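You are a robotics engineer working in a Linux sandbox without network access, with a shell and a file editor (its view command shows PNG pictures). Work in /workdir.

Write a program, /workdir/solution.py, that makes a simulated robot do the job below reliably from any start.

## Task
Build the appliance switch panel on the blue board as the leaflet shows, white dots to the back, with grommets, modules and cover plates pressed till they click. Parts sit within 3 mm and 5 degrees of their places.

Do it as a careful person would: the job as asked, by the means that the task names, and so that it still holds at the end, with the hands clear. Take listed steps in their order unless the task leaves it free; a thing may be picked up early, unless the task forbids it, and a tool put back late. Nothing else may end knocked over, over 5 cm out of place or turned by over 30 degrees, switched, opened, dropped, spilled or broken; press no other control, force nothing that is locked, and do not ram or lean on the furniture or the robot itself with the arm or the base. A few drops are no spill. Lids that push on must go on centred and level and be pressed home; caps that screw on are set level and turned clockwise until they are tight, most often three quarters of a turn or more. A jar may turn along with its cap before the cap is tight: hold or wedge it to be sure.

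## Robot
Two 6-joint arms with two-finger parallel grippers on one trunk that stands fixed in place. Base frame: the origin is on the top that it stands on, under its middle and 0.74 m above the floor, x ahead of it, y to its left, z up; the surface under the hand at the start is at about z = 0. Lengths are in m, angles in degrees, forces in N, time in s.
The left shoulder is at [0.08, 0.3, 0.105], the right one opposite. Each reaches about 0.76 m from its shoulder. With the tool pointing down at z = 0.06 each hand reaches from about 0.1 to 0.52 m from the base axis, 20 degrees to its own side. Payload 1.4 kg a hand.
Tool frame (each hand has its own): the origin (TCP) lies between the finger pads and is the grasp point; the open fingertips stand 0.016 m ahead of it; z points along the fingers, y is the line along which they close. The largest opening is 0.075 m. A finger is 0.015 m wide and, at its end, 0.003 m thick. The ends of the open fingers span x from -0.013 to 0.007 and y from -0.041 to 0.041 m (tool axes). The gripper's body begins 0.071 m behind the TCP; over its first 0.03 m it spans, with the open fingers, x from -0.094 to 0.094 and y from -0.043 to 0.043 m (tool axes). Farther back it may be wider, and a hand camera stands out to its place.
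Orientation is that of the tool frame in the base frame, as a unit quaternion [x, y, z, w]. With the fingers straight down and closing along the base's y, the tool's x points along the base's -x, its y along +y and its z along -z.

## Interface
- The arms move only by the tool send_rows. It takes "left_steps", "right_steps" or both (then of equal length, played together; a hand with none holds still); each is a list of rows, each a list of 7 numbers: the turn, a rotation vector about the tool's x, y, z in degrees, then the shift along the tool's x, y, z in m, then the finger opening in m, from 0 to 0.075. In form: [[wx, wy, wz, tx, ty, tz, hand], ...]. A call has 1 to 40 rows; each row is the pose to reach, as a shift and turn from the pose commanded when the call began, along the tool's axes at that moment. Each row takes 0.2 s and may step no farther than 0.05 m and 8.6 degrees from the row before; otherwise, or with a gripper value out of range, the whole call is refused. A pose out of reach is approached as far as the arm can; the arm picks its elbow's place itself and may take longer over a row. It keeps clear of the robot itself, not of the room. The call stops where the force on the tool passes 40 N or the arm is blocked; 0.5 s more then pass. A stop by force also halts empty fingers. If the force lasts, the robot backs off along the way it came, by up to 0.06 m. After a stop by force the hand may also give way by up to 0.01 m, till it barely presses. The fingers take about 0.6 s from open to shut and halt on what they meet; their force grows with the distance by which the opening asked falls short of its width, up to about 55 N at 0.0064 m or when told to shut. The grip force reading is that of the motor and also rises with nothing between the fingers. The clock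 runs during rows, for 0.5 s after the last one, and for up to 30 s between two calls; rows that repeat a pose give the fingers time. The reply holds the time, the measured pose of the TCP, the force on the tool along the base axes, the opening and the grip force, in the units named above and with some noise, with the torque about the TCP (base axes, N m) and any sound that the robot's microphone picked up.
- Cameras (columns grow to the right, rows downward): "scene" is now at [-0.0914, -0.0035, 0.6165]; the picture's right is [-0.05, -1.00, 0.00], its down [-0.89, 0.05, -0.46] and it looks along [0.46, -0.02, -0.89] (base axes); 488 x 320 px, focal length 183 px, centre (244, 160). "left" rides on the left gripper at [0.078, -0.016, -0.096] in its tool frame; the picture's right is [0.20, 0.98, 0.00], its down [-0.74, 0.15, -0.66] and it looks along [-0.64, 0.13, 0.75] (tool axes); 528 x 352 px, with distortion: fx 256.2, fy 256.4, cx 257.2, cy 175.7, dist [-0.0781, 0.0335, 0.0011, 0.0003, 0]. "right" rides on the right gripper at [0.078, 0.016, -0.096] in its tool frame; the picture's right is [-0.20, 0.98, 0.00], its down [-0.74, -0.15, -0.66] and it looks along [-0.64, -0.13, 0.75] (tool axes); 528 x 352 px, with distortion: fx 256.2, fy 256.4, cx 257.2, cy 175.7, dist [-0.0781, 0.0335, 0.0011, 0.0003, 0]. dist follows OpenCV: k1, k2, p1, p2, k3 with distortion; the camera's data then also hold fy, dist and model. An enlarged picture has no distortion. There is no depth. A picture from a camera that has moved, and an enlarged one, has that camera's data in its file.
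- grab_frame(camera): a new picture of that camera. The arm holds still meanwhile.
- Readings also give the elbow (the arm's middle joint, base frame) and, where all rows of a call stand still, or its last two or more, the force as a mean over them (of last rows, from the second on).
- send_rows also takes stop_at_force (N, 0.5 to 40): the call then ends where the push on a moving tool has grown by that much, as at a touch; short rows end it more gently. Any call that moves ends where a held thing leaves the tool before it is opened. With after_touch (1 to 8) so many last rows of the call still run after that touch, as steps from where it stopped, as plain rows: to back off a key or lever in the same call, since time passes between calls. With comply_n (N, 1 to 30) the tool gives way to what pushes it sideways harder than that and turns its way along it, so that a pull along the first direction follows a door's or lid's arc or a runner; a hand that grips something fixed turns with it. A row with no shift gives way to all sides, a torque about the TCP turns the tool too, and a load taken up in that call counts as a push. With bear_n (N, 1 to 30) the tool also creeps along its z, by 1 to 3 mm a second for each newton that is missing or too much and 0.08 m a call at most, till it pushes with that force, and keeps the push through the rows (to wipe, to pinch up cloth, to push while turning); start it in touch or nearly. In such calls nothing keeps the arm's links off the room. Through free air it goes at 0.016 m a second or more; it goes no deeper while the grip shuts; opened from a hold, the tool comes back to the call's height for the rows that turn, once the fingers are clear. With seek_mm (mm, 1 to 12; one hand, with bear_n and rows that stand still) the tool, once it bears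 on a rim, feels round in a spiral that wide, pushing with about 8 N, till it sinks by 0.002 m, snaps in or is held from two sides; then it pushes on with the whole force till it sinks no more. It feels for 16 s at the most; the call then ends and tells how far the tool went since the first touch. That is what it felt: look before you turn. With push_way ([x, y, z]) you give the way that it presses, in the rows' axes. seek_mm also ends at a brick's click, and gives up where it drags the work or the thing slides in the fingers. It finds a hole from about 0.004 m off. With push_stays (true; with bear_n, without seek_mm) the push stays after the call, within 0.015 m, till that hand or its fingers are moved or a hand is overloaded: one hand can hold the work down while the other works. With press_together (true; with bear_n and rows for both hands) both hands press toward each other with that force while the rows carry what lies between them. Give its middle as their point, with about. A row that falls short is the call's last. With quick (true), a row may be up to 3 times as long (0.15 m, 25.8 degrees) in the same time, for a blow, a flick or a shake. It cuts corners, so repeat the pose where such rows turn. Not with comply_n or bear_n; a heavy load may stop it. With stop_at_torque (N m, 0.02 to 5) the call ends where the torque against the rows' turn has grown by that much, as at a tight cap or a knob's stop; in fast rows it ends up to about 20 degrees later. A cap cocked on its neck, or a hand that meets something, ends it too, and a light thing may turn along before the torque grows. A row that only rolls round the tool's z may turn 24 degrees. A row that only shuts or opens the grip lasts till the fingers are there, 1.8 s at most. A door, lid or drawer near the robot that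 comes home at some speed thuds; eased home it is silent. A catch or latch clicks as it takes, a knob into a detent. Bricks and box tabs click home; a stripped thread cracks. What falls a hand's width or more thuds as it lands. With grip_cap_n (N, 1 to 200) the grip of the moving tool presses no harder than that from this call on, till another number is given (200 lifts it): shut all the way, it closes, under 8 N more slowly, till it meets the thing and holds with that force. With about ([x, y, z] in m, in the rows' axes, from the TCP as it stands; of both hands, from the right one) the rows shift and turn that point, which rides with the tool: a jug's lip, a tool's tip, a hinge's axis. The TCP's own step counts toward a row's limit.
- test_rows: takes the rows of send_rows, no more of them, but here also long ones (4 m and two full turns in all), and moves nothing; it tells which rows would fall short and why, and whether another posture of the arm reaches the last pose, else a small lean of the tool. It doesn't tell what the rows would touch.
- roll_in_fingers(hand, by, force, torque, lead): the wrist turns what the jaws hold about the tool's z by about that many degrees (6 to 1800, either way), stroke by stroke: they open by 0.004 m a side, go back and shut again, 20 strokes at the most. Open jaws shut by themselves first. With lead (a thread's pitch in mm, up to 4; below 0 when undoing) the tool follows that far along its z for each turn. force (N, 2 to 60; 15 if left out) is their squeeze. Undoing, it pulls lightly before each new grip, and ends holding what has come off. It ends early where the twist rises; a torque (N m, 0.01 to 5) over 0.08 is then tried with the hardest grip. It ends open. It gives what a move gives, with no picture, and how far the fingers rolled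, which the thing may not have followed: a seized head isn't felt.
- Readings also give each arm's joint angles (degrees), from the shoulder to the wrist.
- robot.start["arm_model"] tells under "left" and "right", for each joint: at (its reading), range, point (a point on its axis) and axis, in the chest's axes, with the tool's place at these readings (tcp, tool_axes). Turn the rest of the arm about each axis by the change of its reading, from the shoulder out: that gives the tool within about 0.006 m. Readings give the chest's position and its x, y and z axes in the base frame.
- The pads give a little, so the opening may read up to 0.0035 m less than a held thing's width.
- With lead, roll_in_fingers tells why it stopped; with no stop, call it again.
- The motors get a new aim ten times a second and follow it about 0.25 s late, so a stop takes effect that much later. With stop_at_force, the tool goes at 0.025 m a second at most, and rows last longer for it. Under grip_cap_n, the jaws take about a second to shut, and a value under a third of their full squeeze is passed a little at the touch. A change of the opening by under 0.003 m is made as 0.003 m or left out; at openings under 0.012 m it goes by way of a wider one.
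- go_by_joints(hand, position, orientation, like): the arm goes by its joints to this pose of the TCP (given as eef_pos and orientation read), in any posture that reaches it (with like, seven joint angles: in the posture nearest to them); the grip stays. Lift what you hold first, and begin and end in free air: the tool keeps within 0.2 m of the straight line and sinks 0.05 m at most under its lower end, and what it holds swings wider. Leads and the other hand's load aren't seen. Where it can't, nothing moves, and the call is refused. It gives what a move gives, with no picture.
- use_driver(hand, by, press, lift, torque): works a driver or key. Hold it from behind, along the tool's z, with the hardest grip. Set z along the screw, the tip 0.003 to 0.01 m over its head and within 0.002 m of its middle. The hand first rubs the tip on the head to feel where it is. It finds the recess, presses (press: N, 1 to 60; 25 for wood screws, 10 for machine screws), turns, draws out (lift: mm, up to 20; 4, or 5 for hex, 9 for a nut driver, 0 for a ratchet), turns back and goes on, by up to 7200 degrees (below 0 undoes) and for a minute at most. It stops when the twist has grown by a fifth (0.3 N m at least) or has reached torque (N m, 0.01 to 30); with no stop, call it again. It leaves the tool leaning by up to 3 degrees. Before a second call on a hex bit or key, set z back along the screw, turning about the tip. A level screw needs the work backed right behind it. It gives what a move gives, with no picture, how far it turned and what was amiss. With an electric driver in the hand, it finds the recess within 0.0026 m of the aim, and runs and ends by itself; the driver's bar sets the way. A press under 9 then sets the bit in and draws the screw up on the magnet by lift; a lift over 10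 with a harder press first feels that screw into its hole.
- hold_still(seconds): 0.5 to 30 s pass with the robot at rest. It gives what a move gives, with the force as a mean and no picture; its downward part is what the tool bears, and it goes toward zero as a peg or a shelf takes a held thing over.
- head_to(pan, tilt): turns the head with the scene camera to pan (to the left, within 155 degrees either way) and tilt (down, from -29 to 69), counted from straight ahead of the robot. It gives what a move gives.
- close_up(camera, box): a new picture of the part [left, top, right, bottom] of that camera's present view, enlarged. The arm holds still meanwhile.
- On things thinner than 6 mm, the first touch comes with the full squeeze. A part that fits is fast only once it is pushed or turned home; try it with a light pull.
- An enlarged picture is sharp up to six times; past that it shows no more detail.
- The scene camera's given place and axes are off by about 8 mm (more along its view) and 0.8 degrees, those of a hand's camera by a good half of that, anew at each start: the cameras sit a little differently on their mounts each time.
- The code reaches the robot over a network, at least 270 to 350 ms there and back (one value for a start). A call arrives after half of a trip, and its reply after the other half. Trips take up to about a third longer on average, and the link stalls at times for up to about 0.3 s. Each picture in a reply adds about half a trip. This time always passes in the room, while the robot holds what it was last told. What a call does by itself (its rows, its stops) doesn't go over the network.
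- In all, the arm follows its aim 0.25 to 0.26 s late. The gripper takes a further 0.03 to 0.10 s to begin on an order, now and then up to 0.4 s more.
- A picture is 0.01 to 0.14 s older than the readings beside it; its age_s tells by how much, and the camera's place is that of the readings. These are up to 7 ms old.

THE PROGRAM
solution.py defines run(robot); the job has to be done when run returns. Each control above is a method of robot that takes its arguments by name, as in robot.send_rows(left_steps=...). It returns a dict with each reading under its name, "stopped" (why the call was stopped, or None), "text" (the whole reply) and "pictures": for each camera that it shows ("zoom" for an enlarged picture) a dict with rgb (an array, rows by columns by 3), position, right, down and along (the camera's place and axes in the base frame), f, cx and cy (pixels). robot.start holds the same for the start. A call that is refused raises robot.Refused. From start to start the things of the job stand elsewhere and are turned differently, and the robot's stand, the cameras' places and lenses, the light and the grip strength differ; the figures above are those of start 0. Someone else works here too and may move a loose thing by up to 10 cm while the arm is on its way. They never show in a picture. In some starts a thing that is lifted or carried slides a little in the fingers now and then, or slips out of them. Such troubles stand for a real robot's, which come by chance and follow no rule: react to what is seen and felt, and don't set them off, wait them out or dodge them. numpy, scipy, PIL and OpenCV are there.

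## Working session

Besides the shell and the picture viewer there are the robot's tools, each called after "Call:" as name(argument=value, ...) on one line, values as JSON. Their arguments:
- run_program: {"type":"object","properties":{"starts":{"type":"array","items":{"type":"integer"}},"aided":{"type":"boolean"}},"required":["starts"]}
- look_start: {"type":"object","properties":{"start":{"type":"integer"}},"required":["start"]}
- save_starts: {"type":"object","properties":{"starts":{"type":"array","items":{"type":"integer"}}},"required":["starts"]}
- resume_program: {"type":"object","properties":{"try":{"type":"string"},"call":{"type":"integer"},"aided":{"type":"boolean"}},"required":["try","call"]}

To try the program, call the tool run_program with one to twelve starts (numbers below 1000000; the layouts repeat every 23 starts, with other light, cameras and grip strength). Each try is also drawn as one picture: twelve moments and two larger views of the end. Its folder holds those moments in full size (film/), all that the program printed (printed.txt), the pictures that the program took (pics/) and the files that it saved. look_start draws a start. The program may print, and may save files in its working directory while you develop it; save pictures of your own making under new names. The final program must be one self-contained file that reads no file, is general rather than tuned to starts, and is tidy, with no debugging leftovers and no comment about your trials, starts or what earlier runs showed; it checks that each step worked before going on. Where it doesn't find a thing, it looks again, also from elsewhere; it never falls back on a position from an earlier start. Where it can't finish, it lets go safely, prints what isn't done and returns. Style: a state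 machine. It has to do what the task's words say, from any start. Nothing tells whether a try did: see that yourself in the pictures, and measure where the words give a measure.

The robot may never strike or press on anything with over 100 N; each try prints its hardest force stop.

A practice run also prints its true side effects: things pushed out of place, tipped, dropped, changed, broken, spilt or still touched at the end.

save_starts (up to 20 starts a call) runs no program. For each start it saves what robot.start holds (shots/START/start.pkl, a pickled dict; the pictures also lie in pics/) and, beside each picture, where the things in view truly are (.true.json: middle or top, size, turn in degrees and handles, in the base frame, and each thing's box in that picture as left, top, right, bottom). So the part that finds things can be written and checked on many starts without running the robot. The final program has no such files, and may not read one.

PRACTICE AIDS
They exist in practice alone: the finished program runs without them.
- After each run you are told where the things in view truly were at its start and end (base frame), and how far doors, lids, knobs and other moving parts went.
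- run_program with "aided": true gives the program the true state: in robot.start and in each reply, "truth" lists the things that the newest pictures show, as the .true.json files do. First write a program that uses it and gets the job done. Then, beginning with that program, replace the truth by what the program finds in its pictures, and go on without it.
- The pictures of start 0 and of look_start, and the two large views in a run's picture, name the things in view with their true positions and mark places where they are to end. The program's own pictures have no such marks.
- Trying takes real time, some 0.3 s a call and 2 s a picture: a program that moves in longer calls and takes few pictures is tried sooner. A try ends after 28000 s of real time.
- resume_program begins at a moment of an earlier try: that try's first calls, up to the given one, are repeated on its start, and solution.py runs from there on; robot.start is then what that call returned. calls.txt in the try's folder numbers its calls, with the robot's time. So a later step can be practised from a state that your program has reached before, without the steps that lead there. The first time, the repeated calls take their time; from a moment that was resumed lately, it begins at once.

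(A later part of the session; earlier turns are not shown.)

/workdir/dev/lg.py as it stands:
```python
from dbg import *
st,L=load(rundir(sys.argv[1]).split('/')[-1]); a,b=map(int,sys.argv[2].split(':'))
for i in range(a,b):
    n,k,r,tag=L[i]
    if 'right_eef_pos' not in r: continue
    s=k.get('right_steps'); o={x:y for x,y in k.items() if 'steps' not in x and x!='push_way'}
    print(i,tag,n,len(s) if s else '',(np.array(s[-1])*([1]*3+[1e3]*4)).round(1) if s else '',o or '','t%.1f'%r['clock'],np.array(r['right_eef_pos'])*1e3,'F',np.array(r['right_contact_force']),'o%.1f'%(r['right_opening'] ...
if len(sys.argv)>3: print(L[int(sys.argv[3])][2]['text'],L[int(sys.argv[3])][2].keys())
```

Call:
run_program(starts=[130,131,138,152,153,154,161,162,141,142,143,144])

```text
start 130: the program ran to its end; ended at 1720 s after 1238 calls; force stops 0; side effects: none; picture: runs/042_start130/film.png
truly, at the start (base frame, m): blue mounting board middle [0.316, -0.14, 0.033], turned -86.0 degrees; grid yoke middle [0.213, 0.119, 0.004], turned -101.0 degrees; grid yoke middle [0.307, 0.091, 0.004], turned -84.0 degrees; brown fuse carrier middle [0.141, -0.267, 0.011], turned -128.0 degrees; black fuse carrier middle [0.136, -0.193, 0.011], turned -101.0 degrees; red fuse carrier middle [0.143, -0.313, 0.011], turned -86.0 degrees; brass cover plate middle [0.41, 0.062, 0.008], turned -93.0 degrees; cable grommet middle [0.481, -0.211, 0.008], turned -87.0 degrees; brass cover plate middle [0.49, 0.075, 0.008], turned -90.0 degrees; red switch module middle [0.404, -0.333, 0.019], turned -86.0 degrees; green switch module middle [0.32, -0.279, 0.019], turned -87.0 degrees; blue switch module middle [0.412, -0.453, 0.019], turned -86.0 degrees; yellow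 switch module middle [0.32, -0.39, 0.019], turned -95.0 degrees; grey blank module middle [0.383, -0.285, 0.018], turned -90.0 degrees; white fuse module middle [0.324, -0.34, 0.018], turned -82.0 degrees; white fuse module middle [0.421, -0.406, 0.018], turned -79.0 degrees
truly, at the end (base frame, m): blue mounting board middle [0.316, -0.14, 0.033], turned -86.0 degrees; brown fuse carrier middle [0.274, -0.129, 0.078], turned -86.0 degrees; black fuse carrier middle [0.278, -0.157, 0.078], turned -86.0 degrees; red fuse carrier middle [0.279, -0.186, 0.078], turned -85.0 degrees; brass cover plate middle [0.356, -0.137, 0.064], turned -85.0 degrees; brass cover plate middle [0.276, -0.144, 0.064], turned -86.0 degrees; red switch module middle [0.353, -0.096, 0.063], turned -86.0 degrees; green switch module middle [0.355, -0.123, 0.063], turned -85.0 degrees; blue switch module middle [0.357, -0.151, 0.063], turned -86.0 degrees; yellow switch module middle [0.359, -0.179, 0.063], turned -86.0 degrees; grey blank module middle [0.273, -0.102, 0.062], turned -86.0 degrees; white fuse module middle [0.275, -0.13, 0.062], turned -86.0 degrees; white fuse module middle [0.279, -0.185, 0.062], turned -85.0 degrees; white fuse module middle [0.277, -0.157, 0.062], turned -85.0 degrees; walnut parquet block middle [0.23, 0.3, 0.009], turned -90.0 degrees; black sample frame middle [0.326, 0.54, 0.018], turned -90.0 degrees
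fitted 17 calls 1238

start 131: the program ran to its end; ended at 1734 s after 1287 calls; force stops 0; side effects: none; picture: runs/042_start131/film.png
truly, at the start (base frame, m): blue mounting board middle [0.331, -0.134, 0.033], turned -99.0 degrees; grid yoke middle [0.109, 0.035, 0.004], turned -70.0 degrees; grid yoke middle [0.26, 0.112, 0.004], turned -101.0 degrees; black fuse carrier middle [0.143, -0.228, 0.011], turned -90.0 degrees; red fuse carrier middle [0.171, -0.308, 0.011], turned -106.0 degrees; cable grommet middle [0.144, -0.448, 0.008], turned -122.0 degrees; brass cover plate middle [0.399, 0.107, 0.008], turned -91.0 degrees; cable grommet middle [0.509, -0.2, 0.008], turned -91.0 degrees; brass cover plate middle [0.484, 0.123, 0.008], turned -93.0 degrees; red switch module middle [0.466, -0.354, 0.019], turned -99.0 degrees; green switch module middle [0.3, -0.294, 0.019], turned -89.0 degrees; blue switch module middle [0.394, -0.497, 0.019], turned -84.0 degrees; yellow switch module middle [0.377, -0.344, 0.019], turned -73.0 degrees; grey blank module middle [0.389, -0.288, 0.018], turned -92.0 degrees; white fuse module middle [0.31, -0.366, 0.018], turned -99.0 degrees; white fuse module middle [0.438, -0.415, 0.018], turned -113.0 degrees
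truly, at the end (base frame, m): blue mounting board middle [0.331, -0.134, 0.033], turned -99.0 degrees; brown fuse carrier middle [0.294, -0.114, 0.078], turned -99.0 degrees; black fuse carrier middle [0.288, -0.141, 0.078], turned -99.0 degrees; red fuse carrier middle [0.284, -0.168, 0.078], turned -99.0 degrees; brass cover plate middle [0.37, -0.14, 0.064], turned -99.0 degrees; brass cover plate middle [0.291, -0.127, 0.064], turned -99.0 degrees; red switch module middle [0.377, -0.099, 0.063], turned -99.0 degrees; green switch module middle [0.372, -0.127, 0.063], turned -99.0 degrees; blue switch module middle [0.368, -0.154, 0.063], turned -99.0 degrees; yellow switch module middle [0.363, -0.182, 0.063], turned -99.0 degrees; grey blank module middle [0.298, -0.086, 0.062], turned -100.0 degrees; white fuse module middle [0.294, -0.114, 0.062], turned -99.0 degrees; white fuse module middle [0.284, -0.169, 0.062], turned -99.0 degrees; white fuse module middle [0.289, -0.141, 0.062], turned -99.0 degrees; walnut parquet block middle [0.23, 0.3, 0.009], turned -90.0 degrees; black sample frame middle [0.326, 0.54, 0.018], turned -90.0 degrees
fitted 17 calls 1287

start 138: the program ran to its end; ended at 1490 s after 1250 calls; force stops 0; side effects: none; picture: runs/042_start138/film.png
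truly, at the start (base frame, m): blue mounting board middle [0.323, -0.138, 0.033], turned -93.0 degrees; grid yoke middle [0.131, 0.005, 0.004], turned -109.0 degrees; grid yoke middle [0.287, 0.116, 0.004], turned -114.0 degrees; brown fuse carrier middle [0.158, -0.27, 0.011], turned -90.0 degrees; black fuse carrier middle [0.151, -0.201, 0.011], turned -94.0 degrees; red fuse carrier middle [0.227, -0.284, 0.011], turned -89.0 degrees; brass cover plate middle [0.406, 0.078, 0.008], turned -84.0 degrees; cable grommet middle [0.5, -0.19, 0.008], turned -88.0 degrees; brass cover plate middle [0.496, 0.121, 0.008], turned -90.0 degrees; red switch module middle [0.401, -0.344, 0.019], turned -95.0 degrees; green switch module middle [0.293, -0.283, 0.019], turned -110.0 degrees; blue switch module middle [0.475, -0.418, 0.019], turned -118.0 degrees; yellow switch module middle [0.286, -0.397, 0.019], turned -88.0 degrees; grey blank module middle [0.405, -0.278, 0.018], turned -84.0 degrees; white fuse module middle [0.336, -0.347, 0.018], turned -92.0 degrees; white fuse module middle [0.373, -0.428, 0.018], turned -101.0 degrees
truly, at the end (base frame, m): blue mounting board middle [0.323, -0.138, 0.033], turned -93.0 degrees; brown fuse carrier middle [0.284, -0.123, 0.078], turned -93.0 degrees; black fuse carrier middle [0.282, -0.151, 0.078], turned -93.0 degrees; red fuse carrier middle [0.28, -0.178, 0.078], turned -92.0 degrees; brass cover plate middle [0.363, -0.14, 0.064], turned -93.0 degrees; brass cover plate middle [0.283, -0.136, 0.064], turned -93.0 degrees; red switch module middle [0.365, -0.098, 0.063], turned -93.0 degrees; green switch module middle [0.364, -0.126, 0.063], turned -93.0 degrees; blue switch module middle [0.362, -0.154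, 0.063], turned -93.0 degrees; yellow switch module middle [0.361, -0.182, 0.063], turned -93.0 degrees; grey blank module middle [0.285, -0.094, 0.062], turned -93.0 degrees; white fuse module middle [0.284, -0.122, 0.062], turned -93.0 degrees; white fuse module middle [0.281, -0.178, 0.062], turned -93.0 degrees; white fuse module middle [0.282, -0.15, 0.062], turned -93.0 degrees; walnut parquet block middle [0.23, 0.3, 0.009], turned -90.0 degrees; black sample frame middle [0.326, 0.54, 0.018], turned -90.0 degrees
fitted 17 calls 1250

start 152: the program ran to its end; ended at 1466 s after 1004 calls; force stops 0; side effects: none; picture: runs/042_start152/film.png
truly, at the start (base frame, m): blue mounting board middle [0.325, -0.143, 0.033], turned -88.0 degrees; grid yoke middle [0.152, 0.004, 0.004], turned -98.0 degrees; grid yoke middle [0.289, 0.09, 0.004], turned -115.0 degrees; brown fuse carrier middle [0.306, -0.441, 0.011], turned -98.0 degrees; black fuse carrier middle [0.134, -0.239, 0.011], turned -64.0 degrees; cable grommet middle [0.139, -0.452, 0.008], turned -62.0 degrees; brass cover plate middle [0.414, 0.102, 0.008], turned -90.0 degrees; cable grommet middle [0.504, -0.171, 0.008], turned -59.0 degrees; brass cover plate middle [0.496, 0.08, 0.008], turned -85.0 degrees; red switch module middle [0.446, -0.356, 0.019], turned -56.0 degrees; green switch module middle [0.301, -0.284, 0.019], turned -86.0 degrees; blue switch module middle [0.431, -0.446, 0.019], turned -94.0 degrees; yellow switch module middle [0.294, -0.386, 0.019], turned -95.0 degrees; grey blank module middle [0.398, -0.3, 0.018], turned -92.0 degrees; white fuse module middle [0.33, -0.333, 0.018], turned -98.0 degrees; white fuse module middle [0.362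, -0.401, 0.018], turned -101.0 degrees
truly, at the end (base frame, m): blue mounting board middle [0.325, -0.143, 0.033], turned -88.0 degrees; brown fuse carrier middle [0.284, -0.131, 0.078], turned -88.0 degrees; black fuse carrier middle [0.285, -0.159, 0.078], turned -88.0 degrees; red fuse carrier middle [0.286, -0.187, 0.078], turned -88.0 degrees; brass cover plate middle [0.365, -0.142, 0.064], turned -88.0 degrees; brass cover plate middle [0.285, -0.144, 0.064], turned -88.0 degrees; red switch module middle [0.363, -0.1, 0.063], turned -88.0 degrees; green switch module middle [0.364, -0.128, 0.063], turned -88.0 degrees; blue switch module middle [0.365, -0.156, 0.063], turned -88.0 degrees; yellow switch module middle [0.366, -0.184, 0.063], turned -88.0 degrees; grey blank module middle [0.283, -0.102, 0.062], turned -88.0 degrees; white fuse module middle [0.284, -0.13, 0.062], turned -88.0 degrees; white fuse module middle [0.286, -0.186, 0.062], turned -88.0 degrees; white fuse module middle [0.285, -0.158, 0.062], turned -88.0 degrees; walnut parquet block middle [0.23, 0.3, 0.009], turned -90.0 degrees; black sample frame middle [0.326, 0.54, 0.018], turned -90.0 degrees
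fitted 17 calls 1004

start 153: the program ran to its end; ended at 1561 s after 1109 calls; force stops 0; side effects: none; picture: runs/042_start153/film.png
truly, at the start (base frame, m): blue mounting board middle [0.316, -0.14, 0.033], turned -86.0 degrees; grid yoke middle [0.213, 0.119, 0.004], turned -101.0 degrees; grid yoke middle [0.307, 0.091, 0.004], turned -84.0 degrees; brown fuse carrier middle [0.141, -0.267, 0.011], turned -128.0 degrees; black fuse carrier middle [0.136, -0.193, 0.011], turned -101.0 degrees; brass cover plate middle [0.41, 0.062, 0.008], turned -93.0 degrees; cable grommet middle [0.481, -0.211, 0.008], turned -87.0 degrees; brass cover plate middle [0.49, 0.075, 0.008], turned -90.0 degrees; red switch module middle [0.404, -0.333, 0.019], turned -86.0 degrees; green switch module middle [0.32, -0.279, 0.019], turned -87.0 degrees; blue switch module middle [0.412, -0.453, 0.019], turned -86.0 degrees; yellow switch module middle [0.32, -0.39, 0.019], turned -95.0 degrees; grey blank module middle [0.383, -0.285, 0.018], turned -90.0 degrees; white fuse module middle [0.324, -0.34, 0.018], turned -82.0 degrees; white fuse module middle [0.421, -0.406, 0.018], turned -79.0 degrees; white fuse module middle [0.328, -0.456, 0.018], turned -103.0 degrees
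truly, at the end (base frame, m): blue mounting board middle [0.316, -0.141, 0.033], turned -85.0 degrees; brown fuse carrier middle [0.274, -0.13, 0.078], turned -85.0 degrees; black fuse carrier middle [0.276, -0.158, 0.078], turned -85.0 degrees; red fuse carrier middle [0.279, -0.186, 0.078], turned -84.0 degrees; brass cover plate middle [0.356, -0.138, 0.064], turned -85.0 degrees; brass cover plate middle [0.276, -0.144, 0.064], turned -85.0 degrees; red switch module middle [0.352, -0.096, 0.063], turned -85.0 degrees; green switch module middle [0.354, -0.124, 0.063], turned -85.0 degrees; blue switch module middle [0.357, -0.152, 0.063], turned -85.0 degrees; yellow switch module middle [0.359, -0.18, 0.063], turned -85.0 degrees; grey blank module middle [0.272, -0.102, 0.062], turned -85.0 degrees; white fuse module middle [0.275, -0.13, 0.062], turned -85.0 degrees; white fuse module middle [0.279, -0.186, 0.062], turned -85.0 degrees; white fuse module middle [0.277, -0.158, 0.062], turned -85.0 degrees; walnut parquet block middle [0.23, 0.3, 0.009], turned -90.0 degrees; black sample frame middle [0.326, 0.54, 0.018], turned -90.0 degrees
fitted 17 calls 1109

start 154: the program ran to its end; ended at 1692 s after 1230 calls; force stops 0; side effects: none; picture: runs/042_start154/film.png
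truly, at the start (base frame, m): blue mounting board middle [0.331, -0.134, 0.033], turned -99.0 degrees; grid yoke middle [0.109, 0.035, 0.004], turned -70.0 degrees; grid yoke middle [0.26, 0.112, 0.004], turned -101.0 degrees; black fuse carrier middle [0.143, -0.228, 0.011], turned -90.0 degrees; red fuse carrier middle [0.171, -0.308, 0.011], turned -106.0 degrees; cable grommet middle [0.144, -0.448, 0.008], turned -122.0 degrees; brass cover plate middle [0.399, 0.107, 0.008], turned -91.0 degrees; cable grommet middle [0.509, -0.2, 0.008], turned -91.0 degrees; brass cover plate middle [0.484, 0.123, 0.008], turned -93.0 degrees; red switch module middle [0.466, -0.354, 0.019], turned -99.0 degrees; green switch module middle [0.3, -0.294, 0.019], turned -89.0 degrees; blue switch module middle [0.394, -0.497, 0.019], turned -84.0 degrees; yellow switch module middle [0.377, -0.344, 0.019], turned -73.0 degrees; grey blank module middle [0.389, -0.288, 0.018], turned -92.0 degrees; white fuse module middle [0.31, -0.366, 0.018], turned -99.0 degrees; white fuse module middle [0.438, -0.415, 0.018], turned -113.0 degrees
truly, at the end (base frame, m): blue mounting board middle [0.331, -0.134, 0.033], turned -99.0 degrees; brown fuse carrier middle [0.294, -0.113, 0.078], turned -99.0 degrees; black fuse carrier middle [0.289, -0.141, 0.078], turned -100.0 degrees; red fuse carrier middle [0.285, -0.169, 0.078], turned -99.0 degrees; brass cover plate middle [0.37, -0.14, 0.064], turned -99.0 degrees; brass cover plate middle [0.291, -0.127, 0.064], turned -99.0 degrees; red switch module middle [0.377, -0.099, 0.063], turned -99.0 degrees; green switch module middle [0.373, -0.126, 0.063], turned -99.0 degrees; blue switch module middle [0.368, -0.154, 0.063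], turned -99.0 degrees; yellow switch module middle [0.364, -0.182, 0.063], turned -99.0 degrees; grey blank module middle [0.298, -0.086, 0.062], turned -99.0 degrees; white fuse module middle [0.294, -0.113, 0.062], turned -99.0 degrees; white fuse module middle [0.285, -0.169, 0.062], turned -99.0 degrees; white fuse module middle [0.289, -0.141, 0.062], turned -99.0 degrees; walnut parquet block middle [0.23, 0.3, 0.009], turned -90.0 degrees; black sample frame middle [0.326, 0.54, 0.018], turned -90.0 degrees
fitted 17 calls 1230

start 161: the program ran to its end; ended at 1440 s after 1090 calls; force stops 0; side effects: none; picture: runs/042_start161/film.png
truly, at the start (base frame, m): blue mounting board middle [0.323, -0.138, 0.033], turned -93.0 degrees; grid yoke middle [0.131, 0.005, 0.004], turned -109.0 degrees; grid yoke middle [0.287, 0.116, 0.004], turned -114.0 degrees; brown fuse carrier middle [0.158, -0.27, 0.011], turned -90.0 degrees; black fuse carrier middle [0.151, -0.201, 0.011], turned -94.0 degrees; red fuse carrier middle [0.227, -0.284, 0.011], turned -89.0 degrees; brass cover plate middle [0.406, 0.078, 0.008], turned -84.0 degrees; cable grommet middle [0.5, -0.19, 0.008], turned -88.0 degrees; brass cover plate middle [0.496, 0.121, 0.008], turned -90.0 degrees; red switch module middle [0.401, -0.344, 0.019], turned -95.0 degrees; green switch module middle [0.293, -0.283, 0.019], turned -110.0 degrees; blue switch module middle [0.475, -0.418, 0.019], turned -118.0 degrees; yellow switch module middle [0.286, -0.397, 0.019], turned -88.0 degrees; grey blank module middle [0.405, -0.278, 0.018], turned -84.0 degrees; white fuse module middle [0.336, -0.347, 0.018], turned -92.0 degrees; white fuse module middle [0.373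, -0.428, 0.018], turned -101.0 degrees
truly, at the end (base frame, m): blue mounting board middle [0.323, -0.138, 0.033], turned -93.0 degrees; grid yoke middle [0.131, 0.005, 0.004], turned -109.0 degrees; grid yoke middle [0.287, 0.116, 0.004], turned -114.0 degrees; brown fuse carrier middle [0.158, -0.27, 0.011], turned -90.0 degrees; black fuse carrier middle [0.151, -0.201, 0.011], turned -94.0 degrees; red fuse carrier middle [0.227, -0.284, 0.011], turned -89.0 degrees; cable grommet middle [0.245, -0.488, 0.008], turned -55.0 degrees; brass cover plate middle [0.406, 0.078, 0.008], turned -84.0 degrees; cable grommet middle [0.363, -0.14, 0.026], turned -117.0 degrees; brass cover plate middle [0.496, 0.121, 0.008], turned -90.0 degrees; red switch module middle [0.401, -0.344, 0.019], turned -95.0 degrees; green switch module middle [0.293, -0.283, 0.019], turned -110.0 degrees; blue switch module middle [0.475, -0.418, 0.019], turned -118.0 degrees; yellow switch module middle [0.286, -0.397, 0.019], turned -88.0 degrees; grey blank module middle [0.405, -0.278, 0.018], turned -84.0 degrees; white fuse module middle [0.336, -0.347, 0.018], turned -92.0 degrees
fitted 1 calls 1090

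start 162: the program ran to its end; ended at 1429 s after 1050 calls; force stops 0; side effects: none; picture: runs/042_start162/film.png
truly, at the start (base frame, m): blue mounting board middle [0.371, -0.151, 0.033], turned -90.0 degrees; grid yoke middle [0.163, 0.058, 0.004], turned -78.0 degrees; grid yoke middle [0.284, 0.059, 0.004], turned -100.0 degrees; black fuse carrier middle [0.144, -0.175, 0.011], turned -111.0 degrees; red fuse carrier middle [0.145, -0.282, 0.011], turned -113.0 degrees; brass cover plate middle [0.406, 0.07, 0.008], turned -85.0 degrees; cable grommet middle [0.432, -0.286, 0.008], turned -83.0 degrees; brass cover plate middle [0.512, 0.117, 0.008], turned -88.0 degrees; red switch module middle [0.388, -0.343, 0.019], turned -91.0 degrees; green switch module middle [0.223, -0.221, 0.019], turned -89.0 degrees; blue switch module middle [0.455, -0.333, 0.019], turned -101.0 degrees; yellow switch module middle [0.3, -0.385, 0.019], turned -94.0 degrees; grey blank module middle [0.369, -0.293, 0.018], turned -94.0 degrees; white fuse module middle [0.304, -0.294, 0.018], turned -100.0 degrees; white fuse module middle [0.379, -0.398, 0.018], turned -81.0 degrees; white fuse module middle [0.358, -0.484, 0.018], turned -65.0 degrees
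truly, at the end (base frame, m): blue mounting board middle [0.37, -0.151, 0.033], turned -90.0 degrees; brown fuse carrier middle [0.33, -0.137, 0.078], turned -90.0 degrees; black fuse carrier middle [0.33, -0.165, 0.078], turned -90.0 degrees; red fuse carrier middle [0.33, -0.193, 0.078], turned -90.0 degrees; brass cover plate middle [0.41, -0.151, 0.064], turned -90.0 degrees; brass cover plate middle [0.33, -0.151, 0.064], turned -90.0 degrees; red switch module middle [0.41, -0.109, 0.063], turned -90.0 degrees; green switch module middle [0.41, -0.137, 0.063], turned -90.0 degrees; blue switch module middle [0.41, -0.165, 0.063], turned -90.0 degrees; yellow switch module middle [0.41, -0.193, 0.063], turned -90.0 degrees; grey blank module middle [0.33, -0.109, 0.062], turned -90.0 degrees; white fuse module middle [0.33, -0.137, 0.062], turned -90.0 degrees; white fuse module middle [0.33, -0.165, 0.062], turned -90.0 degrees; white fuse module middle [0.33, -0.193, 0.062], turned -91.0 degrees; walnut parquet block middle [0.23, 0.3, 0.009], turned -90.0 degrees; black sample frame middle [0.326, 0.54, 0.018], turned -90.0 degrees
fitted 17 calls 1050

start 141: the program ran to its end; ended at 1445 s after 1009 calls; force stops 0; side effects: none; picture: runs/042_start141/film.png
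truly, at the start (base frame, m): blue mounting board middle [0.339, -0.136, 0.033], turned -88.0 degrees; grid yoke middle [0.104, -0.018, 0.004], turned -108.0 degrees; grid yoke middle [0.264, 0.082, 0.004], turned -86.0 degrees; black fuse carrier middle [0.175, -0.161, 0.011], turned -104.0 degrees; red fuse carrier middle [0.217, -0.317, 0.011], turned -113.0 degrees; cable grommet middle [0.293, -0.498, 0.008], turned -77.0 degrees; brass cover plate middle [0.398, 0.078, 0.008], turned -86.0 degrees; cable grommet middle [0.404, -0.278, 0.008], turned -113.0 degrees; brass cover plate middle [0.488, 0.093, 0.008], turned -85.0 degrees; red switch module middle [0.477, -0.339, 0.019], turned -65.0 degrees; green switch module middle [0.322, -0.271, 0.019], turned -96.0 degrees; blue switch module middle [0.501, -0.414, 0.019], turned -61.0 degrees; yellow switch module middle [0.319, -0.392, 0.019], turned -114.0 degrees; grey blank module middle [0.391, -0.325, 0.018], turned -88.0 degrees; white fuse module middle [0.298, -0.321, 0.018], turned -75.0 degrees; white fuse module middle [0.406, -0.377, 0.018], turned -109.0 degrees
truly, at the end (base frame, m): blue mounting board middle [0.338, -0.136, 0.033], turned -88.0 degrees; brown fuse carrier middle [0.297, -0.124, 0.078], turned -87.0 degrees; black fuse carrier middle [0.299, -0.152, 0.078], turned -87.0 degrees; red fuse carrier middle [0.3, -0.179, 0.078], turned -87.0 degrees; brass cover plate middle [0.378, -0.134, 0.064], turned -88.0 degrees; brass cover plate middle [0.298, -0.137, 0.064], turned -88.0 degrees; red switch module middle [0.377, -0.092, 0.063], turned -88.0 degrees; green switch module middle [0.378, -0.12, 0.063], turned -88.0 degrees; blue switch module middle [0.379, -0.148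, 0.063], turned -87.0 degrees; yellow switch module middle [0.38, -0.176, 0.063], turned -87.0 degrees; grey blank module middle [0.297, -0.095, 0.062], turned -88.0 degrees; white fuse module middle [0.298, -0.123, 0.062], turned -87.0 degrees; white fuse module middle [0.3, -0.179, 0.062], turned -88.0 degrees; white fuse module middle [0.299, -0.151, 0.062], turned -88.0 degrees; walnut parquet block middle [0.23, 0.3, 0.009], turned -90.0 degrees; black sample frame middle [0.326, 0.54, 0.018], turned -90.0 degrees
fitted 17 calls 1009

start 142: the program ran to its end; ended at 1183 s after 821 calls; force stops 0; side effects: none; picture: runs/042_start142/film.png
truly, at the start (base frame, m): blue mounting board middle [0.362, -0.135, 0.033], turned -89.0 degrees; grid yoke middle [0.173, -0.013, 0.004], turned -126.0 degrees; grid yoke middle [0.308, 0.063, 0.004], turned -76.0 degrees; black fuse carrier middle [0.114, -0.177, 0.011], turned -93.0 degrees; red fuse carrier middle [0.172, -0.343, 0.011], turned -126.0 degrees; cable grommet middle [0.24, -0.445, 0.008], turned -113.0 degrees; brass cover plate middle [0.405, 0.1, 0.008], turned -97.0 degrees; cable grommet middle [0.474, -0.297, 0.008], turned -105.0 degrees; brass cover plate middle [0.49, 0.075, 0.008], turned -90.0 degrees; red switch module middle [0.413, -0.342, 0.019], turned -110.0 degrees; green switch module middle [0.194, -0.212, 0.019], turned -91.0 degrees; blue switch module middle [0.479, -0.443, 0.019], turned -73.0 degrees; yellow switch module middle [0.324, -0.391, 0.019], turned -95.0 degrees; grey blank module middle [0.386, -0.277, 0.018], turned -85.0 degrees; white fuse module middle [0.315, -0.336, 0.018], turned -61.0 degrees; white fuse module middle [0.4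, -0.419, 0.018], turned -96.0 degrees
truly, at the end (base frame, m): blue mounting board middle [0.362, -0.135, 0.033], turned -89.0 degrees; brown fuse carrier middle [0.321, -0.122, 0.078], turned -89.0 degrees; black fuse carrier middle [0.323, -0.15, 0.078], turned -89.0 degrees; red fuse carrier middle [0.322, -0.178, 0.078], turned -89.0 degrees; brass cover plate middle [0.402, -0.134, 0.064], turned -89.0 degrees; brass cover plate middle [0.322, -0.135, 0.064], turned -89.0 degrees; red switch module middle [0.402, -0.092, 0.063], turned -88.0 degrees; green switch module middle [0.402, -0.12, 0.063], turned -88.0 degrees; blue switch module middle [0.402, -0.148, 0.063], turned -89.0 degrees; yellow switch module middle [0.403, -0.176, 0.063], turned -88.0 degrees; grey blank module middle [0.322, -0.093, 0.062], turned -89.0 degrees; white fuse module middle [0.322, -0.121, 0.062], turned -89.0 degrees; white fuse module middle [0.323, -0.177, 0.062], turned -89.0 degrees; white fuse module middle [0.322, -0.149, 0.062], turned -89.0 degrees; walnut parquet block middle [0.23, 0.3, 0.009], turned -90.0 degrees; black sample frame middle [0.326, 0.54, 0.018], turned -90.0 degrees
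fitted 17 calls 821

start 143: the program ran to its end; ended at 1641 s after 1203 calls; force stops 0; side effects: none; picture: runs/042_start143/film.png
truly, at the start (base frame, m): blue mounting board middle [0.359, -0.126, 0.033], turned -89.0 degrees; grid yoke middle [0.135, 0.02, 0.004], turned -92.0 degrees; grid yoke middle [0.263, 0.066, 0.004], turned -89.0 degrees; black fuse carrier middle [0.142, -0.175, 0.011], turned -86.0 degrees; red fuse carrier middle [0.243, -0.334, 0.011], turned -118.0 degrees; cable grommet middle [0.125, -0.442, 0.008], turned -82.0 degrees; brass cover plate middle [0.396, 0.08, 0.008], turned -81.0 degrees; cable grommet middle [0.454, -0.292, 0.008], turned -62.0 degrees; brass cover plate middle [0.518, 0.082, 0.008], turned -109.0 degrees; red switch module middle [0.375, -0.338, 0.019], turned -108.0 degrees; green switch module middle [0.302, -0.269, 0.019], turned -102.0 degrees; yellow switch module middle [0.29, -0.395, 0.019], turned -75.0 degrees; grey blank module middle [0.395, -0.276, 0.018], turned -82.0 degrees; white fuse module middle [0.311, -0.317, 0.018], turned -95.0 degrees; white fuse module middle [0.386, -0.421, 0.018], turned -109.0 degrees; white fuse module middle [0.323, -0.445, 0.018], turned -91.0 degrees
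truly, at the end (base frame, m): blue mounting board middle [0.359, -0.126, 0.033], turned -89.0 degrees; brown fuse carrier middle [0.318, -0.113, 0.078], turned -88.0 degrees; black fuse carrier middle [0.319, -0.141, 0.078], turned -88.0 degrees; red fuse carrier middle [0.319, -0.168, 0.078], turned -88.0 degrees; brass cover plate middle [0.399, -0.125, 0.064], turned -88.0 degrees; brass cover plate middle [0.319, -0.127, 0.064], turned -88.0 degrees; red switch module middle [0.398, -0.083, 0.063], turned -88.0 degrees; green switch module middle [0.398, -0.111, 0.063], turned -88.0 degrees; blue switch module middle [0.399, -0.139, 0.063], turned -88.0 degrees; yellow switch module middle [0.4, -0.167, 0.063], turned -88.0 degrees; grey blank module middle [0.318, -0.085, 0.062], turned -89.0 degrees; white fuse module middle [0.318, -0.113, 0.062], turned -88.0 degrees; white fuse module middle [0.32, -0.169, 0.062], turned -88.0 degrees; white fuse module middle [0.319, -0.141, 0.062], turned -88.0 degrees; walnut parquet block middle [0.23, 0.3, 0.009], turned -90.0 degrees; black sample frame middle [0.326, 0.54, 0.018], turned -90.0 degrees
fitted 17 calls 1203

start 144: the program ran to its end; ended at 1224 s after 840 calls; force stops 0; side effects: none; picture: runs/042_start144/film.png
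truly, at the start (base frame, m): blue mounting board middle [0.35, -0.135, 0.033], turned -98.0 degrees; grid yoke middle [0.132, -0.037, 0.004], turned -92.0 degrees; grid yoke middle [0.251, 0.099, 0.004], turned -75.0 degrees; black fuse carrier middle [0.148, -0.177, 0.011], turned -105.0 degrees; red fuse carrier middle [0.235, -0.285, 0.011], turned -115.0 degrees; cable grommet middle [0.204, -0.355, 0.008], turned -117.0 degrees; brass cover plate middle [0.392, 0.122, 0.008], turned -95.0 degrees; cable grommet middle [0.504, -0.255, 0.008], turned -102.0 degrees; brass cover plate middle [0.478, 0.117, 0.008], turned -93.0 degrees; red switch module middle [0.431, -0.339, 0.019], turned -81.0 degrees; green switch module middle [0.315, -0.296, 0.019], turned -93.0 degrees; blue switch module middle [0.478, -0.446, 0.019], turned -65.0 degrees; yellow switch module middle [0.306, -0.408, 0.019], turned -85.0 degrees; grey blank module middle [0.404, -0.292, 0.018], turned -87.0 degrees; white fuse module middle [0.305, -0.35, 0.018], turned -102.0 degrees; white fuse module middle [0.388, -0.432, 0.018], turned -100.0 degrees
truly, at the end (base frame, m): blue mounting board middle [0.35, -0.135, 0.033], turned -98.0 degrees; brown fuse carrier middle [0.312, -0.115, 0.078], turned -98.0 degrees; black fuse carrier middle [0.309, -0.144, 0.078], turned -98.0 degrees; red fuse carrier middle [0.304, -0.171, 0.078], turned -97.0 degrees; brass cover plate middle [0.389, -0.14, 0.064], turned -98.0 degrees; brass cover plate middle [0.31, -0.129, 0.064], turned -98.0 degrees; red switch module middle [0.395, -0.099, 0.063], turned -98.0 degrees; green switch module middle [0.391, -0.127, 0.063], turned -98.0 degrees; blue switch module middle [0.387, -0.154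, 0.063], turned -98.0 degrees; yellow switch module middle [0.383, -0.182, 0.063], turned -98.0 degrees; grey blank module middle [0.316, -0.088, 0.062], turned -98.0 degrees; white fuse module middle [0.312, -0.115, 0.062], turned -98.0 degrees; white fuse module middle [0.308, -0.143, 0.062], turned -98.0 degrees; white fuse module middle [0.304, -0.171, 0.062], turned -98.0 degrees; walnut parquet block middle [0.23, 0.3, 0.009], turned -90.0 degrees; black sample frame middle [0.326, 0.54, 0.018], turned -90.0 degrees
fitted 17 calls 840
```

```bash
cd /workdir; wc -l runs/042_start161/trace.txt; cut -c1-200 runs/042_start161/trace.txt | head -150
```

```text
251 runs/042_start161/trace.txt
[0 t0] prepare 
[2 t7] search 
   missing []
[54 t71] choose 
[351 t221] approach black grommet at [ 119. -365.    0.] side -45 lean 37 RELAY
[361 t240] grasp 
[364 t244] carry open 24.3 in hand [-0.33 -0.86  0.2  -1.77  1.13 -0.7 ]
   >> 366 the right forearm leant on something, up to 10 N
   >> 367 the right forearm leant on something, up to 9 N
[368 t252] set_down 
   >> 369 the right forearm leant on something, up to 14 N
   >> 370 the right forearm leant on something, up to 19 N
   >> 371 the right forearm leant on something, up to 22 N
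   >> 372 the right forearm leant on something, up to 21 N
[376 t267] search 
   missing []
[376 t267] choose 
[376 t267] approach black grommet at [ 276. -491.    0.] side -59 lean 0
APPROACH: the black grommet is not where it was
[381 t271] recover 
[382 t274] search 
   missing ['black grommet']
[425 t342] choose 
[425 t342] approach black grommet at [ 492. -185.   -0.] side 119 lean 0
[438 t364] grasp 
[441 t368] carry open 24.6 in hand [ 0.08  0.16 -0.08  0.26 -0.02  0.08]
[445 t375] align 
     445 [-0.37  0.45 -0.05 -0.18 -0.99 47.83] F [ 0.4  0.8 -0.3] [0.91 0.86]
     448 [ 0.13 -0.24 -0.02 -0.82 -0.05 19.2 ] F [ 1.2  0.3 -0.3] [0.88 0.85]
     450 [-0.23  0.09  0.26 -0.17  0.3   9.66] F [0.  0.1 0. ] [0.9  0.86]
[451 t382] insert 
     453 [-0.11 -0.2   0.18 -0.12 -0.1   1.36] F [ 0.2 -0.8  2.6] [0.9  0.88]
[454 t386] press 
   >> 457 heard: snap
[459 t397] release F [15]
[462 t403] check 
[462 t403] choose 
[462 t403] hunt 
L469 2.41 t1 @282,-527,1
L477 2.53 t1 @282,-527,1
[478 t427] search 
   missing []
[478 t427] choose 
[478 t427] approach black grommet at [ 283. -527.   -6.] side 75 lean 0 RELAY FALLEN t1 w27 pick1 put0 ->t0 [ 240. -480.]
[487 t452] grasp 
[491 t458] carry open 24.0 in hand [-0.08  0.18  0.1   0.19 -0.26 -0.92]
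[495 t464] set_down 
[507 t482] search 
   missing []
[507 t482] choose 
[507 t482] hunt 
L515 2.45 t1 2.26 t18 @238,-480,1
L523 2.50 t0 2.39 t17 2.33 t19 @238,-480,1
[524 t502] search 
   missing []
[524 t502] choose 
[524 t502] approach black grommet at [ 239. -481.   -7.] side 75 lean 0 RELAY FALLEN t1 w27 pick1 put0 ->t0 [ 239. -481.]
[532 t526] grasp 
[535 t530] carry open 24.0 in hand [-0.16  0.67  0.24  0.28 -0.16 -1.71]
[539 t536] set_down 
[547 t548] search 
   missing []
[547 t548] choose 
[547 t548] hunt 
L555 2.50 t0 @238,-480,1
L563 2.51 t1 2.33 t21 @238,-481,1
[564 t568] search 
   missing []
[564 t568] choose 
[564 t568] approach black grommet at [ 239. -481.   -6.] side 75 lean 0 RELAY FALLEN t1 w27 pick1 put0 ->t0 [ 239. -481.]
[572 t593] grasp 
[575 t597] carry open 24.6 in hand [-0.08  0.17 -0.12  0.39  0.73 -0.21]
[579 t602] set_down 
[586 t613] search 
   missing []
[586 t613] choose 
[586 t613] hunt 
L594 2.48 t0 2.29 t19 @239,-481,1
L602 2.52 t1 2.37 t18 @239,-481,1
[603 t633] search 
   missing []
[603 t633] choose 
[603 t633] approach black grommet at [ 240. -481.   -6.] side 75 lean 0 RELAY FALLEN t1 w27 pick1 put0 ->t0 [ 240. -481.]
[612 t658] grasp 
[616 t664] carry open 24.9 in hand [-0.33  0.04 -0.    0.16 -0.03 -0.96]
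[620 t669] set_down 
[627 t680] search 
   missing []
[627 t680] choose 
[627 t680] hunt 
L635 2.43 t1 2.26 t7 2.26 t21 @239,-481,1
L643 2.53 t1 @239,-481,1
[644 t700] search 
   missing []
[644 t700] choose 
[644 t700] approach black grommet at [ 240. -481.   -7.] side 75 lean 0 RELAY FALLEN t1 w27 pick1 put0 ->t0 [ 240. -481.]
[654 t726] grasp 
[657 t731] carry open 24.9 in hand [-0.05  0.    0.07  0.26  0.41 -0.44]
[661 t736] set_down 
[667 t745] search 
   missing []
[667 t745] choose 
[667 t745] hunt 
L675 2.47 t1 @238,-481,1
L683 2.51 t1 @239,-481,1
[684 t765] search 
   missing []
[684 t765] choose 
[684 t765] approach black grommet at [ 239. -481.   -7.] side 45 lean 0 RELAY FALLEN t1 w27 pick1 put0 ->t0 [ 239. -481.]
[692 t789] grasp 
[696 t795] carry open 24.3 in hand [-0.04  0.12 -0.07  0.21 -0.1  -0.46]
[700 t806] set_down 
[707 t817] search 
   missing []
[707 t817] choose 
[707 t817] hunt 
L715 2.46 t0 @240,-480,1
L723 2.51 t1 @240,-481,1
[724 t842] search 
   missing []
[724 t842] choose 
[724 t842] approach black grommet at [ 241. -481.   -7.] side 119 lean 0 RELAY FALLEN t1 w27 pick1 put0 ->t0 [ 241. -481.]
[732 t866] grasp 
[735 t870] carry open 24.3 in hand [ 0.01  0.21 -0.81  0.4  -0.31 -0.98]
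[739 t875] set_down 
[746 t886] search 
   missing []
[746 t886] choose 
[746 t886] hunt 
L754 2.45 t0 2.26 t17 @239,-482,1
L762 2.54 t1 2.40 t18 @239,-482,1
[763 t906] search 
   missing []
[763 t906] choose 
[763 t906] approach black grommet at [ 240. -482.   -7.] side 59 lean 0 RELAY FALLEN t1 w27 pick1 put0 ->t0 [ 240. -482.]
[771 t930] grasp 
[774 t935] carry open 26.1 in hand [-0.24 -0.09 -0.14  0.1  -0.02 -0.89]
[778 t940] set_down 
[790 t959] search 
   missing []
[790 t959] choose 
[790 t959] hunt 
L798 2.47 t1 2.27 t18 @238,-483,1
L806 2.51 t0 2.36 t22 2.33 t21 @239,-483,1
[807 t978] search 
   missing []
[807 t978] choose 
[807 t978] approach black grommet at [ 240. -483.   -7.] side 119 lean 0 RELAY FALLEN t1 w27 pick1 put0 ->t0 [ 240. -483.]
[819 t1007] grasp 
[822 t1011] carry open 24.3 in hand [-0.2   0.19  0.28  0.1   0.41  0.  ]
```

```bash
cd /workdir/dev; export OMP_NUM_THREADS=1; python3 lg.py 042:161 350:382 | cut -c1-220; grep -c "leant" ../runs/*/trace.txt | grep -v ":0"; grep -h "leant" ../runs/*/trace.txt | sed 's/.*>> [0-9]* //' | cut -c1-120 | sort | uniq -c | sort -rn | head -30; cat sh.py
```

```text
352 approach send_rows 17 [  14.5   -2.4   -2.8 -293.7 -330.8  -61.5   39. ]  t230.3 [ 148.1 -392.6   61.8] F [-0.5  0.7  1. ] o39.0 g 0.1 
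354 approach send_rows 5 [ 0.5  1.2 -0.2  2.8 -3.3 24.8 39. ]  t232.9 [ 131.9 -382.2   42.8] F [ 0.6 -0.9  1. ] o39.0 g 0.1 
355 approach send_rows 3 [ 0.2 -0.1 -0.1 -1.3  0.4 -1.7 39. ]  t234.5 [ 131.8 -381.8   42.5] F [0.  0.7 0.6] o39.0 g 0.1 
356 approach send_rows 3 [ 0.3 -0.4  0.1 -1.4  0.4 -2.1 39. ]  t235.9 [ 133.5 -384.    43.4] F [-0.2  0.6 -1.3] o39.0 g 0.1 
358 approach send_rows 4 [-0.3  0.  -0.1  0.2  1.5 22.  39. ]  t238.2 [ 125.3 -375.3   27.5] F [-0.7  0.7  0.8] o39.0 g 0.0 
359 approach send_rows 3 [-0.4  0.2 -0.   0.4  0.6  2.2 39. ]  t239.7 [ 123.8 -373.3   25.5] F [ 0.8 -1.4 -0.6] o39.0 g 0.1 
361 grasp send_rows 5 [ 0.  0. -0.  0.  0.  0.  0.]  t242.5 [ 123.8 -373.    25.6] F [0.3 0.1 0. ] o24.3 g 54.6 
362 grasp send_rows 3 [  0.   -0.    0.    1.2  -0.4 -11.6   0. ]  t244.0 [ 127.6 -377.3   33.5] F [ 0.5  0.6 -1.8] o24.3 g 55.1 
365 carry send_rows 5 [  1.2 -13.1   0.9   9.6  -3.2 -73.8   0. ]  t247.2 [ 153.1 -404.8   97.2] F [ 0.3 -0.1 -0.5] o24.3 g 55.3 
366 carry send_rows 14 [ -48.1   10.3   77.5 -149.6   11.9   -2.3    0. ]  t250.9 [ 263.4 -503.1   51.5] F [0.2 0.4 3.4] o24.3 g 55.2 
367 carry go_by_joints   {'hand': 'right', 'position': [0.26022089715199564, -0.49211038426530335, 0.039406126703804605], 'orientation': [0.8732545449966794, 0.3689289145915483, 0.2962650293973539, -0.11638293679543173],
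369 set_down send_rows 5 [  3.1   2.3   2.8   1.2 -10.8   8.2   0. ]  t254.5 [ 264.5 -503.1   51.9] F [-0.6  1.9  3.8] o24.0 g 54.5 
370 set_down send_rows 5 [  3.    2.    2.3   0.4 -10.7   7.9   0. ]  t256.4 [ 264.8 -499.7   50.4] F [1.1 1.6 4.7] o24.0 g 54.4 
371 set_down send_rows 4 [ 2.5  1.2  1.9 -0.5 -8.3  5.8  0. ]  t258.1 [ 264.1 -497.    47.7] F [0.3 2.1 6.9] o24.0 g 55.0 
372 set_down send_rows 15 [-10.2  -6.3  -8.5   8.3  32.1 -32.    0. ]  t261.9 [ 266.1 -500.8   52. ] F [-0.1  0.1  1.6] o24.0 g 54.9 
373 set_down send_rows 5 [ 0. -0. -0.  0.  0. -0. 39.]  t264.0 [ 266.3 -500.8   52. ] F [0.  0.1 0.5] o39.0 g 0.0 
374 set_down send_rows 4 [  0.    0.   -0.    0.2  -0.  -22.   39. ]  t265.8 [ 255.3 -504.6   65.9] F [ 0.3  0.8 -0.5] o39.0 g 0.1 
375 set_down send_rows 3 [-1.2 -0.9 -1.  -0.8  3.9 -5.1 39. ]  t267.3 [ 254.8 -509.7   68.3] F [ 0.   1.9 -0.8] o39.0 g 0.0 
377 approach send_rows 6 [ -1.4 -36.1  16.   19.9   5.5  16.   39. ]  t270.0 [ 277.2 -497.3   68. ] F [-0.7 -0.9  0.5] o39.0 g 0.1 
378 approach go_by_joints   {'hand': 'right', 'position': [0.2763320326982792, -0.4963013627153434, 0.06830712102050941], 'orientation': [0.9647790539522885, 0.26285910055771683, 0.001528612284229145, 0.01020458982025797
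381 recover send_rows 3 [ 0.2  0.2  0.2  0.2  0.4  0.9 39. ]  t273.8 [ 276.8 -496.4   67.2] F [ 0.4 -0.4 -1.1] o39.0 g 0.1 
../runs/026_start6/trace.txt:1
../runs/042_start161/trace.txt:6
      1 the right upper arm leant on something, up to 8 N | stopped in row 11 (right hand): the held thing left the tool; the co
      1 the right forearm leant on something, up to 9 N
      1 the right forearm leant on something, up to 22 N
      1 the right forearm leant on something, up to 21 N
      1 the right forearm leant on something, up to 19 N
      1 the right forearm leant on something, up to 14 N
      1 the right forearm leant on something, up to 10 N
"""sh.py run cols scale [tags or indices or a:b] -> pics/m.png"""
import sys,pickle,glob,numpy as np,cv2
from PIL import Image
def rundir(d): return sorted(glob.glob('/workdir/runs/*'))[-1] if d=='last' else sorted(glob.glob('/workdir/runs/'+(d.replace(':','_start') if ':' in d else d if '_' in d else d+'_*')))[-1]
class Lazy(dict):
    def __missing__(s,k):
        assert k=='rgb'; return np.array(Image.open(s['file']))[...,:3]
def load(d):
    d=rundir(d); st,L=pickle.load(open(d+'/log.pkl','rb')); Z=[r for n,k,r,t in L if n=='close_up']
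    fs=sorted(glob.glob(d+'/pics/*zoom.png'),key=lambda f:int(f.split('/')[-1].split('_')[0]))
    for r,f in zip(Z[::-1],fs[::-1]): r['pictures']['zoom']=Lazy(r['pictures']['zoom'],file=f)
    return st,L
def mont(ims,cols,k=1,out='m'):
    w,h=int(528*k),int(352*k); M=np.zeros((h*((len(ims)+cols-1)//cols),w*cols,3),np.uint8)
    for i,m in enumerate(ims): M[i//cols*h:][:h,i%cols*w:][:,:w]=cv2.resize(m,(w,h),interpolation=cv2.INTER_AREA if m.shape[1]>w else cv2.INTER_CUBIC)
    Image.fromarray(M).save(f'/workdir/pics/{out}.png')
if __name__=='__main__':
    st,L=load(sys.argv[1]); sel=sys.argv[4:]; ims=[]
    for i,(n,k,r,tag) in enumerate(L):
        if n=='close_up' and(tag in sel or str(i) in sel or any(':' in s and int(s.split(':')[0])<=i<int(s.split(':')[1]) for s in sel)):
            m=r['pictures']['zoom']['rgb'].copy(); cv2.putText(m,str(i),(4,22),0,.7,(255,0,255),2); ims.append(m)
    mont(ims,int(sys.argv[2]),float(sys.argv[3])); print(len(ims))
```

```bash
cd /workdir; cat src/20_shapes.py
```

```text
# ---------------------------------------------------------------- shapes

Solid = namedtuple('Solid', 'corners planes')


class Shape:
    """The edges of a thing and the convex solids that hide what lies behind it.

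    Its x axis points right and its y axis to the back; z = 0 is its underside.
    """

    def __init__(self):
        self.edges = np.zeros((0, 2, 3))
        self.solids = []
        self.corners = np.zeros((0, 3))

    @property
    def extent(self):
        """Half its width and half its length."""
        return np.abs(self.corners[:, :2]).max(0)

    @property
    def small(self):
        return self.extent.max() < 30

    @property
    def cell(self):
        """The grain at which it is looked for."""
        return 1.25 if self.small else 2.5

    @property
    def middle(self):
        return np.array([0, 0, self.corners[:, 2].max() / 2])

    @property
    def radius(self):
        return norm(self.corners - self.middle, axis=1).max()

    def path(self, *points):
        self.edges = np.r_[self.edges, np.stack([points[:-1], points[1:]], 1)]
        return self

    def rect(self, width, length, z, x=0.0, y=0.0):
        points = rectangle(width, length, z, x, y)
        return self.path(*points, points[0])

    def ring(self, diameter, z, x=0.0, y=0.0):
        points = circle(diameter, z, x, y)
        return self.path(*points, points[0])

    def solid(self, *rings):
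        points = np.concatenate(rings)
        self.solids.append(Solid(points, np.unique(ConvexHull(points).equations.round(6), axis=0)))
        self.corners = np.r_[self.corners, points]
        return self

    def box(self, width, length, low, high, x=0.0, y=0.0):
        return self.solid(rectangle(width, length, low, x, y), rectangle(width, length, high, x, y))

    def outline(self, width, length, low, high, y=0.0):
        for foot in rectangle(width, length, low, 0, y):
            self.path(foot, foot + (0, 0, high - low))
        return self.rect(width, length, low, y=y).rect(width, length, high, y=y)

    def block(self, width, length, low, high):
        return self.outline(width, length, low, high).box(width, length, low, high)

    def walls(self, outer, inner, low, high, y=0.0):
        for side in (-1, 1):
            self.box((outer[0] - inner[0]) / 2, outer[1], low, high, side * (outer[0] + inner[0]) / 4, y)
            self.box(outer[0], (outer[1] - inner[1]) / 2, low, high, 0, y + side * (outer[1] + inner[1]) / 4)
        return self

    def add(self, other, pose):
        """Takes in another shape at this pose."""
        self.edges = np.r_[self.edges, apply(pose, other.edges)]
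        self.solids += [Solid(apply(pose, corners), planes @ inv(pose)) for corners, planes in other.solids]
        self.corners = np.r_[self.corners, apply(pose, other.corners)]
        return self

    def distance(self, points):
        """About how far each point lies outside the shape."""
        return np.min([(points @ planes[:, :3].T + planes[:, 3]).max(1) for _, planes in self.solids], 0)


def rectangle(width, length, z, x=0.0, y=0.0):
    return np.array([(x + i * width / 2, y + j * length / 2, z) for i, j in ((-1, -1), (1, -1), (1, 1), (-1, 1))])


def circle(diameter, z, x=0.0, y=0.0, count=24):
    angle = np.arange(count) * 2 * np.pi / count
    radius = diameter / 2 * (1 + (np.pi / count) ** 2 / 3)
    return np.c_[x + radius * np.cos(angle), y + radius * np.sin(angle), np.full(count, z)]


PLATE_TOP, BOX_FLOOR, BOX_RIM = 20.9, 23.7, 55.5
BACK, FRONT = 40.0, -40.0
COLUMNS, PITCH = (-42.0, -14.0, 14.0, 42.0), 28.0
YOKE_TOP, FLANGE_LOW, FLANGE_TOP = 8.0, 20.3, 23.0
COVER_TOP, COVER_WALL, WINDOW = 15.8, 3.0, (111.6, 38.1)


def board_shape():
    shape = Shape().block(200, 220, 0, PLATE_TOP).rect(69, 20, PLATE_TOP, y=-94.2)
    for y in (BACK, FRONT):
        shape.outline(140, 56, PLATE_TOP, BOX_RIM, y).rect(134.6, 50.6, BOX_RIM, y=y).ring(19.9, BOX_FLOOR, y=y)
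        shape.walls((140, 56), (134.6, 50.6), PLATE_TOP, BOX_RIM, y).box(140, 56, PLATE_TOP, BOX_FLOOR, y=y)
        for side in (-1, 1):
            shape.rect(9.2, 13.8, BOX_RIM, side * 62.9, y).box(4, 4, BOX_RIM, 66, side * 63.6, y)
    for x in COLUMNS:
        shape.rect(26.3, 14.3, PLATE_TOP, x, 96.5)
    return shape


def yoke_shape():
    shape = Shape().outline(140, 50, 0, YOKE_TOP).walls((140, 50), (109.5, 36.3), 0, YOKE_TOP)
    for x in COLUMNS:
        shape.rect(25.5, 36.3, YOKE_TOP, x).rect(25.5, 36.3, 0, x)
    for x in (-PITCH, 0, PITCH):
        shape.box(2.5, 37, 0, YOKE_TOP, x)
    return shape.rect(6, 6, YOKE_TOP, -63.6).rect(6, 6, YOKE_TOP, 63.6)


def module_shape(head, top):
    shape = Shape().block(23.55, 34.6, 2.5, FLANGE_LOW).block(26.7, 42.1, FLANGE_LOW, FLANGE_TOP)
    return shape.rect(20.5, 31.6, 0).box(20.5, 31.6, 0, 2.5).block(*head, FLANGE_TOP, top)


def grommet_shape():
    shape = Shape().ring(27, 15).ring(27, 6).ring(11.2, 15).ring(18.5, 2)
    return shape.solid(circle(26.8, 6), circle(26.8, 15)).solid(circle(18.3, 0), circle(18.3, 6))


def carrier_shape():
    shape = Shape().block(13.9, 24.5, 1.7, 12.6).rect(11, 21.5, 0).box(11, 21.5, 0, 1.7)
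    return shape.block(18.5, 28.3, 12.6, 22)


def cover_shape():
    shape = Shape().outline(152, 59, 0, COVER_TOP).rect(*WINDOW, COVER_TOP)
    shape.rect(*WINDOW, 12.2).outline(146, 53, 0, 12.2)
    return shape.walls((152, 59), WINDOW, 12.2, COVER_TOP).walls((152, 59), (146, 53), 0, COVER_TOP)


def stand_shape():
    """The leaflet, an A3 sheet of three by three pictures that leans back on its stand.

    Its sides count several times, as they alone tell one column of pictures from the next.
    """
    sheet = Shape().rect(420, 297, 0, y=148.5)
    for width, height in ((400, 256), (133.3, 256), (400, 85.3)):
        sheet.rect(width, height, 0, y=138)
    for x in (-210, -200, 200, 210) * 4:
        sheet.path((x, 10, 0), (x, 266, 0))
    leaning = shift(z=2) @ turn(x=60)
    face, foot = apply(leaning, rectangle(420, 297, 0, y=148.5)), rectangle(420, 170, 0, y=85)
    return Shape().add(sheet, leaning).solid(face, foot)


POST = Shape().solid(circle(84, 0), circle(84, 700))        # of the robot's head
ARM_FOOT = Shape().solid(circle(84, 0), circle(84, 130)).box(72, 200, 0, 6)
FINGERTIP = 16.0
TIPS = np.array([0, 0, FINGERTIP])
FINGER_SECTIONS = ((FINGERTIP, -5.8, 3.0), (-10.6, -27.5, 7.6), (-66, -78, 31.0))     # z, far x, thickness


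@cache
def hand_shape(opening):
    """The fingers at this opening and the gripper's body, in the tool's axes."""
    shape = Shape()
    for side in (-1, 1):
        rings = [np.array([(x, side * (opening / 2 + y), z) for x in (6.2, far) for y in (0, thick)])
                 for z, far, thick in FINGER_SECTIONS]
        shape.solid(rings[0], rings[1]).solid(rings[1], rings[2])
        tip, knee, root = rings
        shape.path(knee[1] + 0.4 * (root[1] - knee[1]), knee[1], tip[1], tip[0], tip[2],
                   knee[2] + 0.3 * (root[2] - knee[2]))
    return shape.box(100, 104, -105, -69, x=-35)


def hand_spheres(opening, camera):
    """Spheres (x, y, z, radius) that cover the hand, with more room the farther they are from the tips."""
    depth, far, thick = np.array(FINGER_SECTIONS)[::-1].T
    spheres = []
    for z in (15, 11, 6, 0, -5, -11, -17, -24, -33, -44, -55, -66):
        for x in np.linspace(6, np.interp(z, depth, far), 5):
            spheres += [(x, side * (opening / 2 + y), z, np.interp(z, (-66, -24, 15), (7, 1.5, 1)))
                        for side in (-1, 1) for y in (0, np.interp(z, depth, thick))]
    spheres += [(x, y, -85, 22) for x in np.linspace(-72, 0, 4) for y in np.linspace(-45, 45, 5)]
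    spheres += [(-43, 0, z, 40) for z in (-120, -150, -185)]
    cube = apply(camera, np.array([0, 0, -18]))
    spheres += [(*cube, 27)] + [(*point, 12) for point in np.linspace(cube, (0, 0, -118), 5)]
    return np.array(spheres)
```

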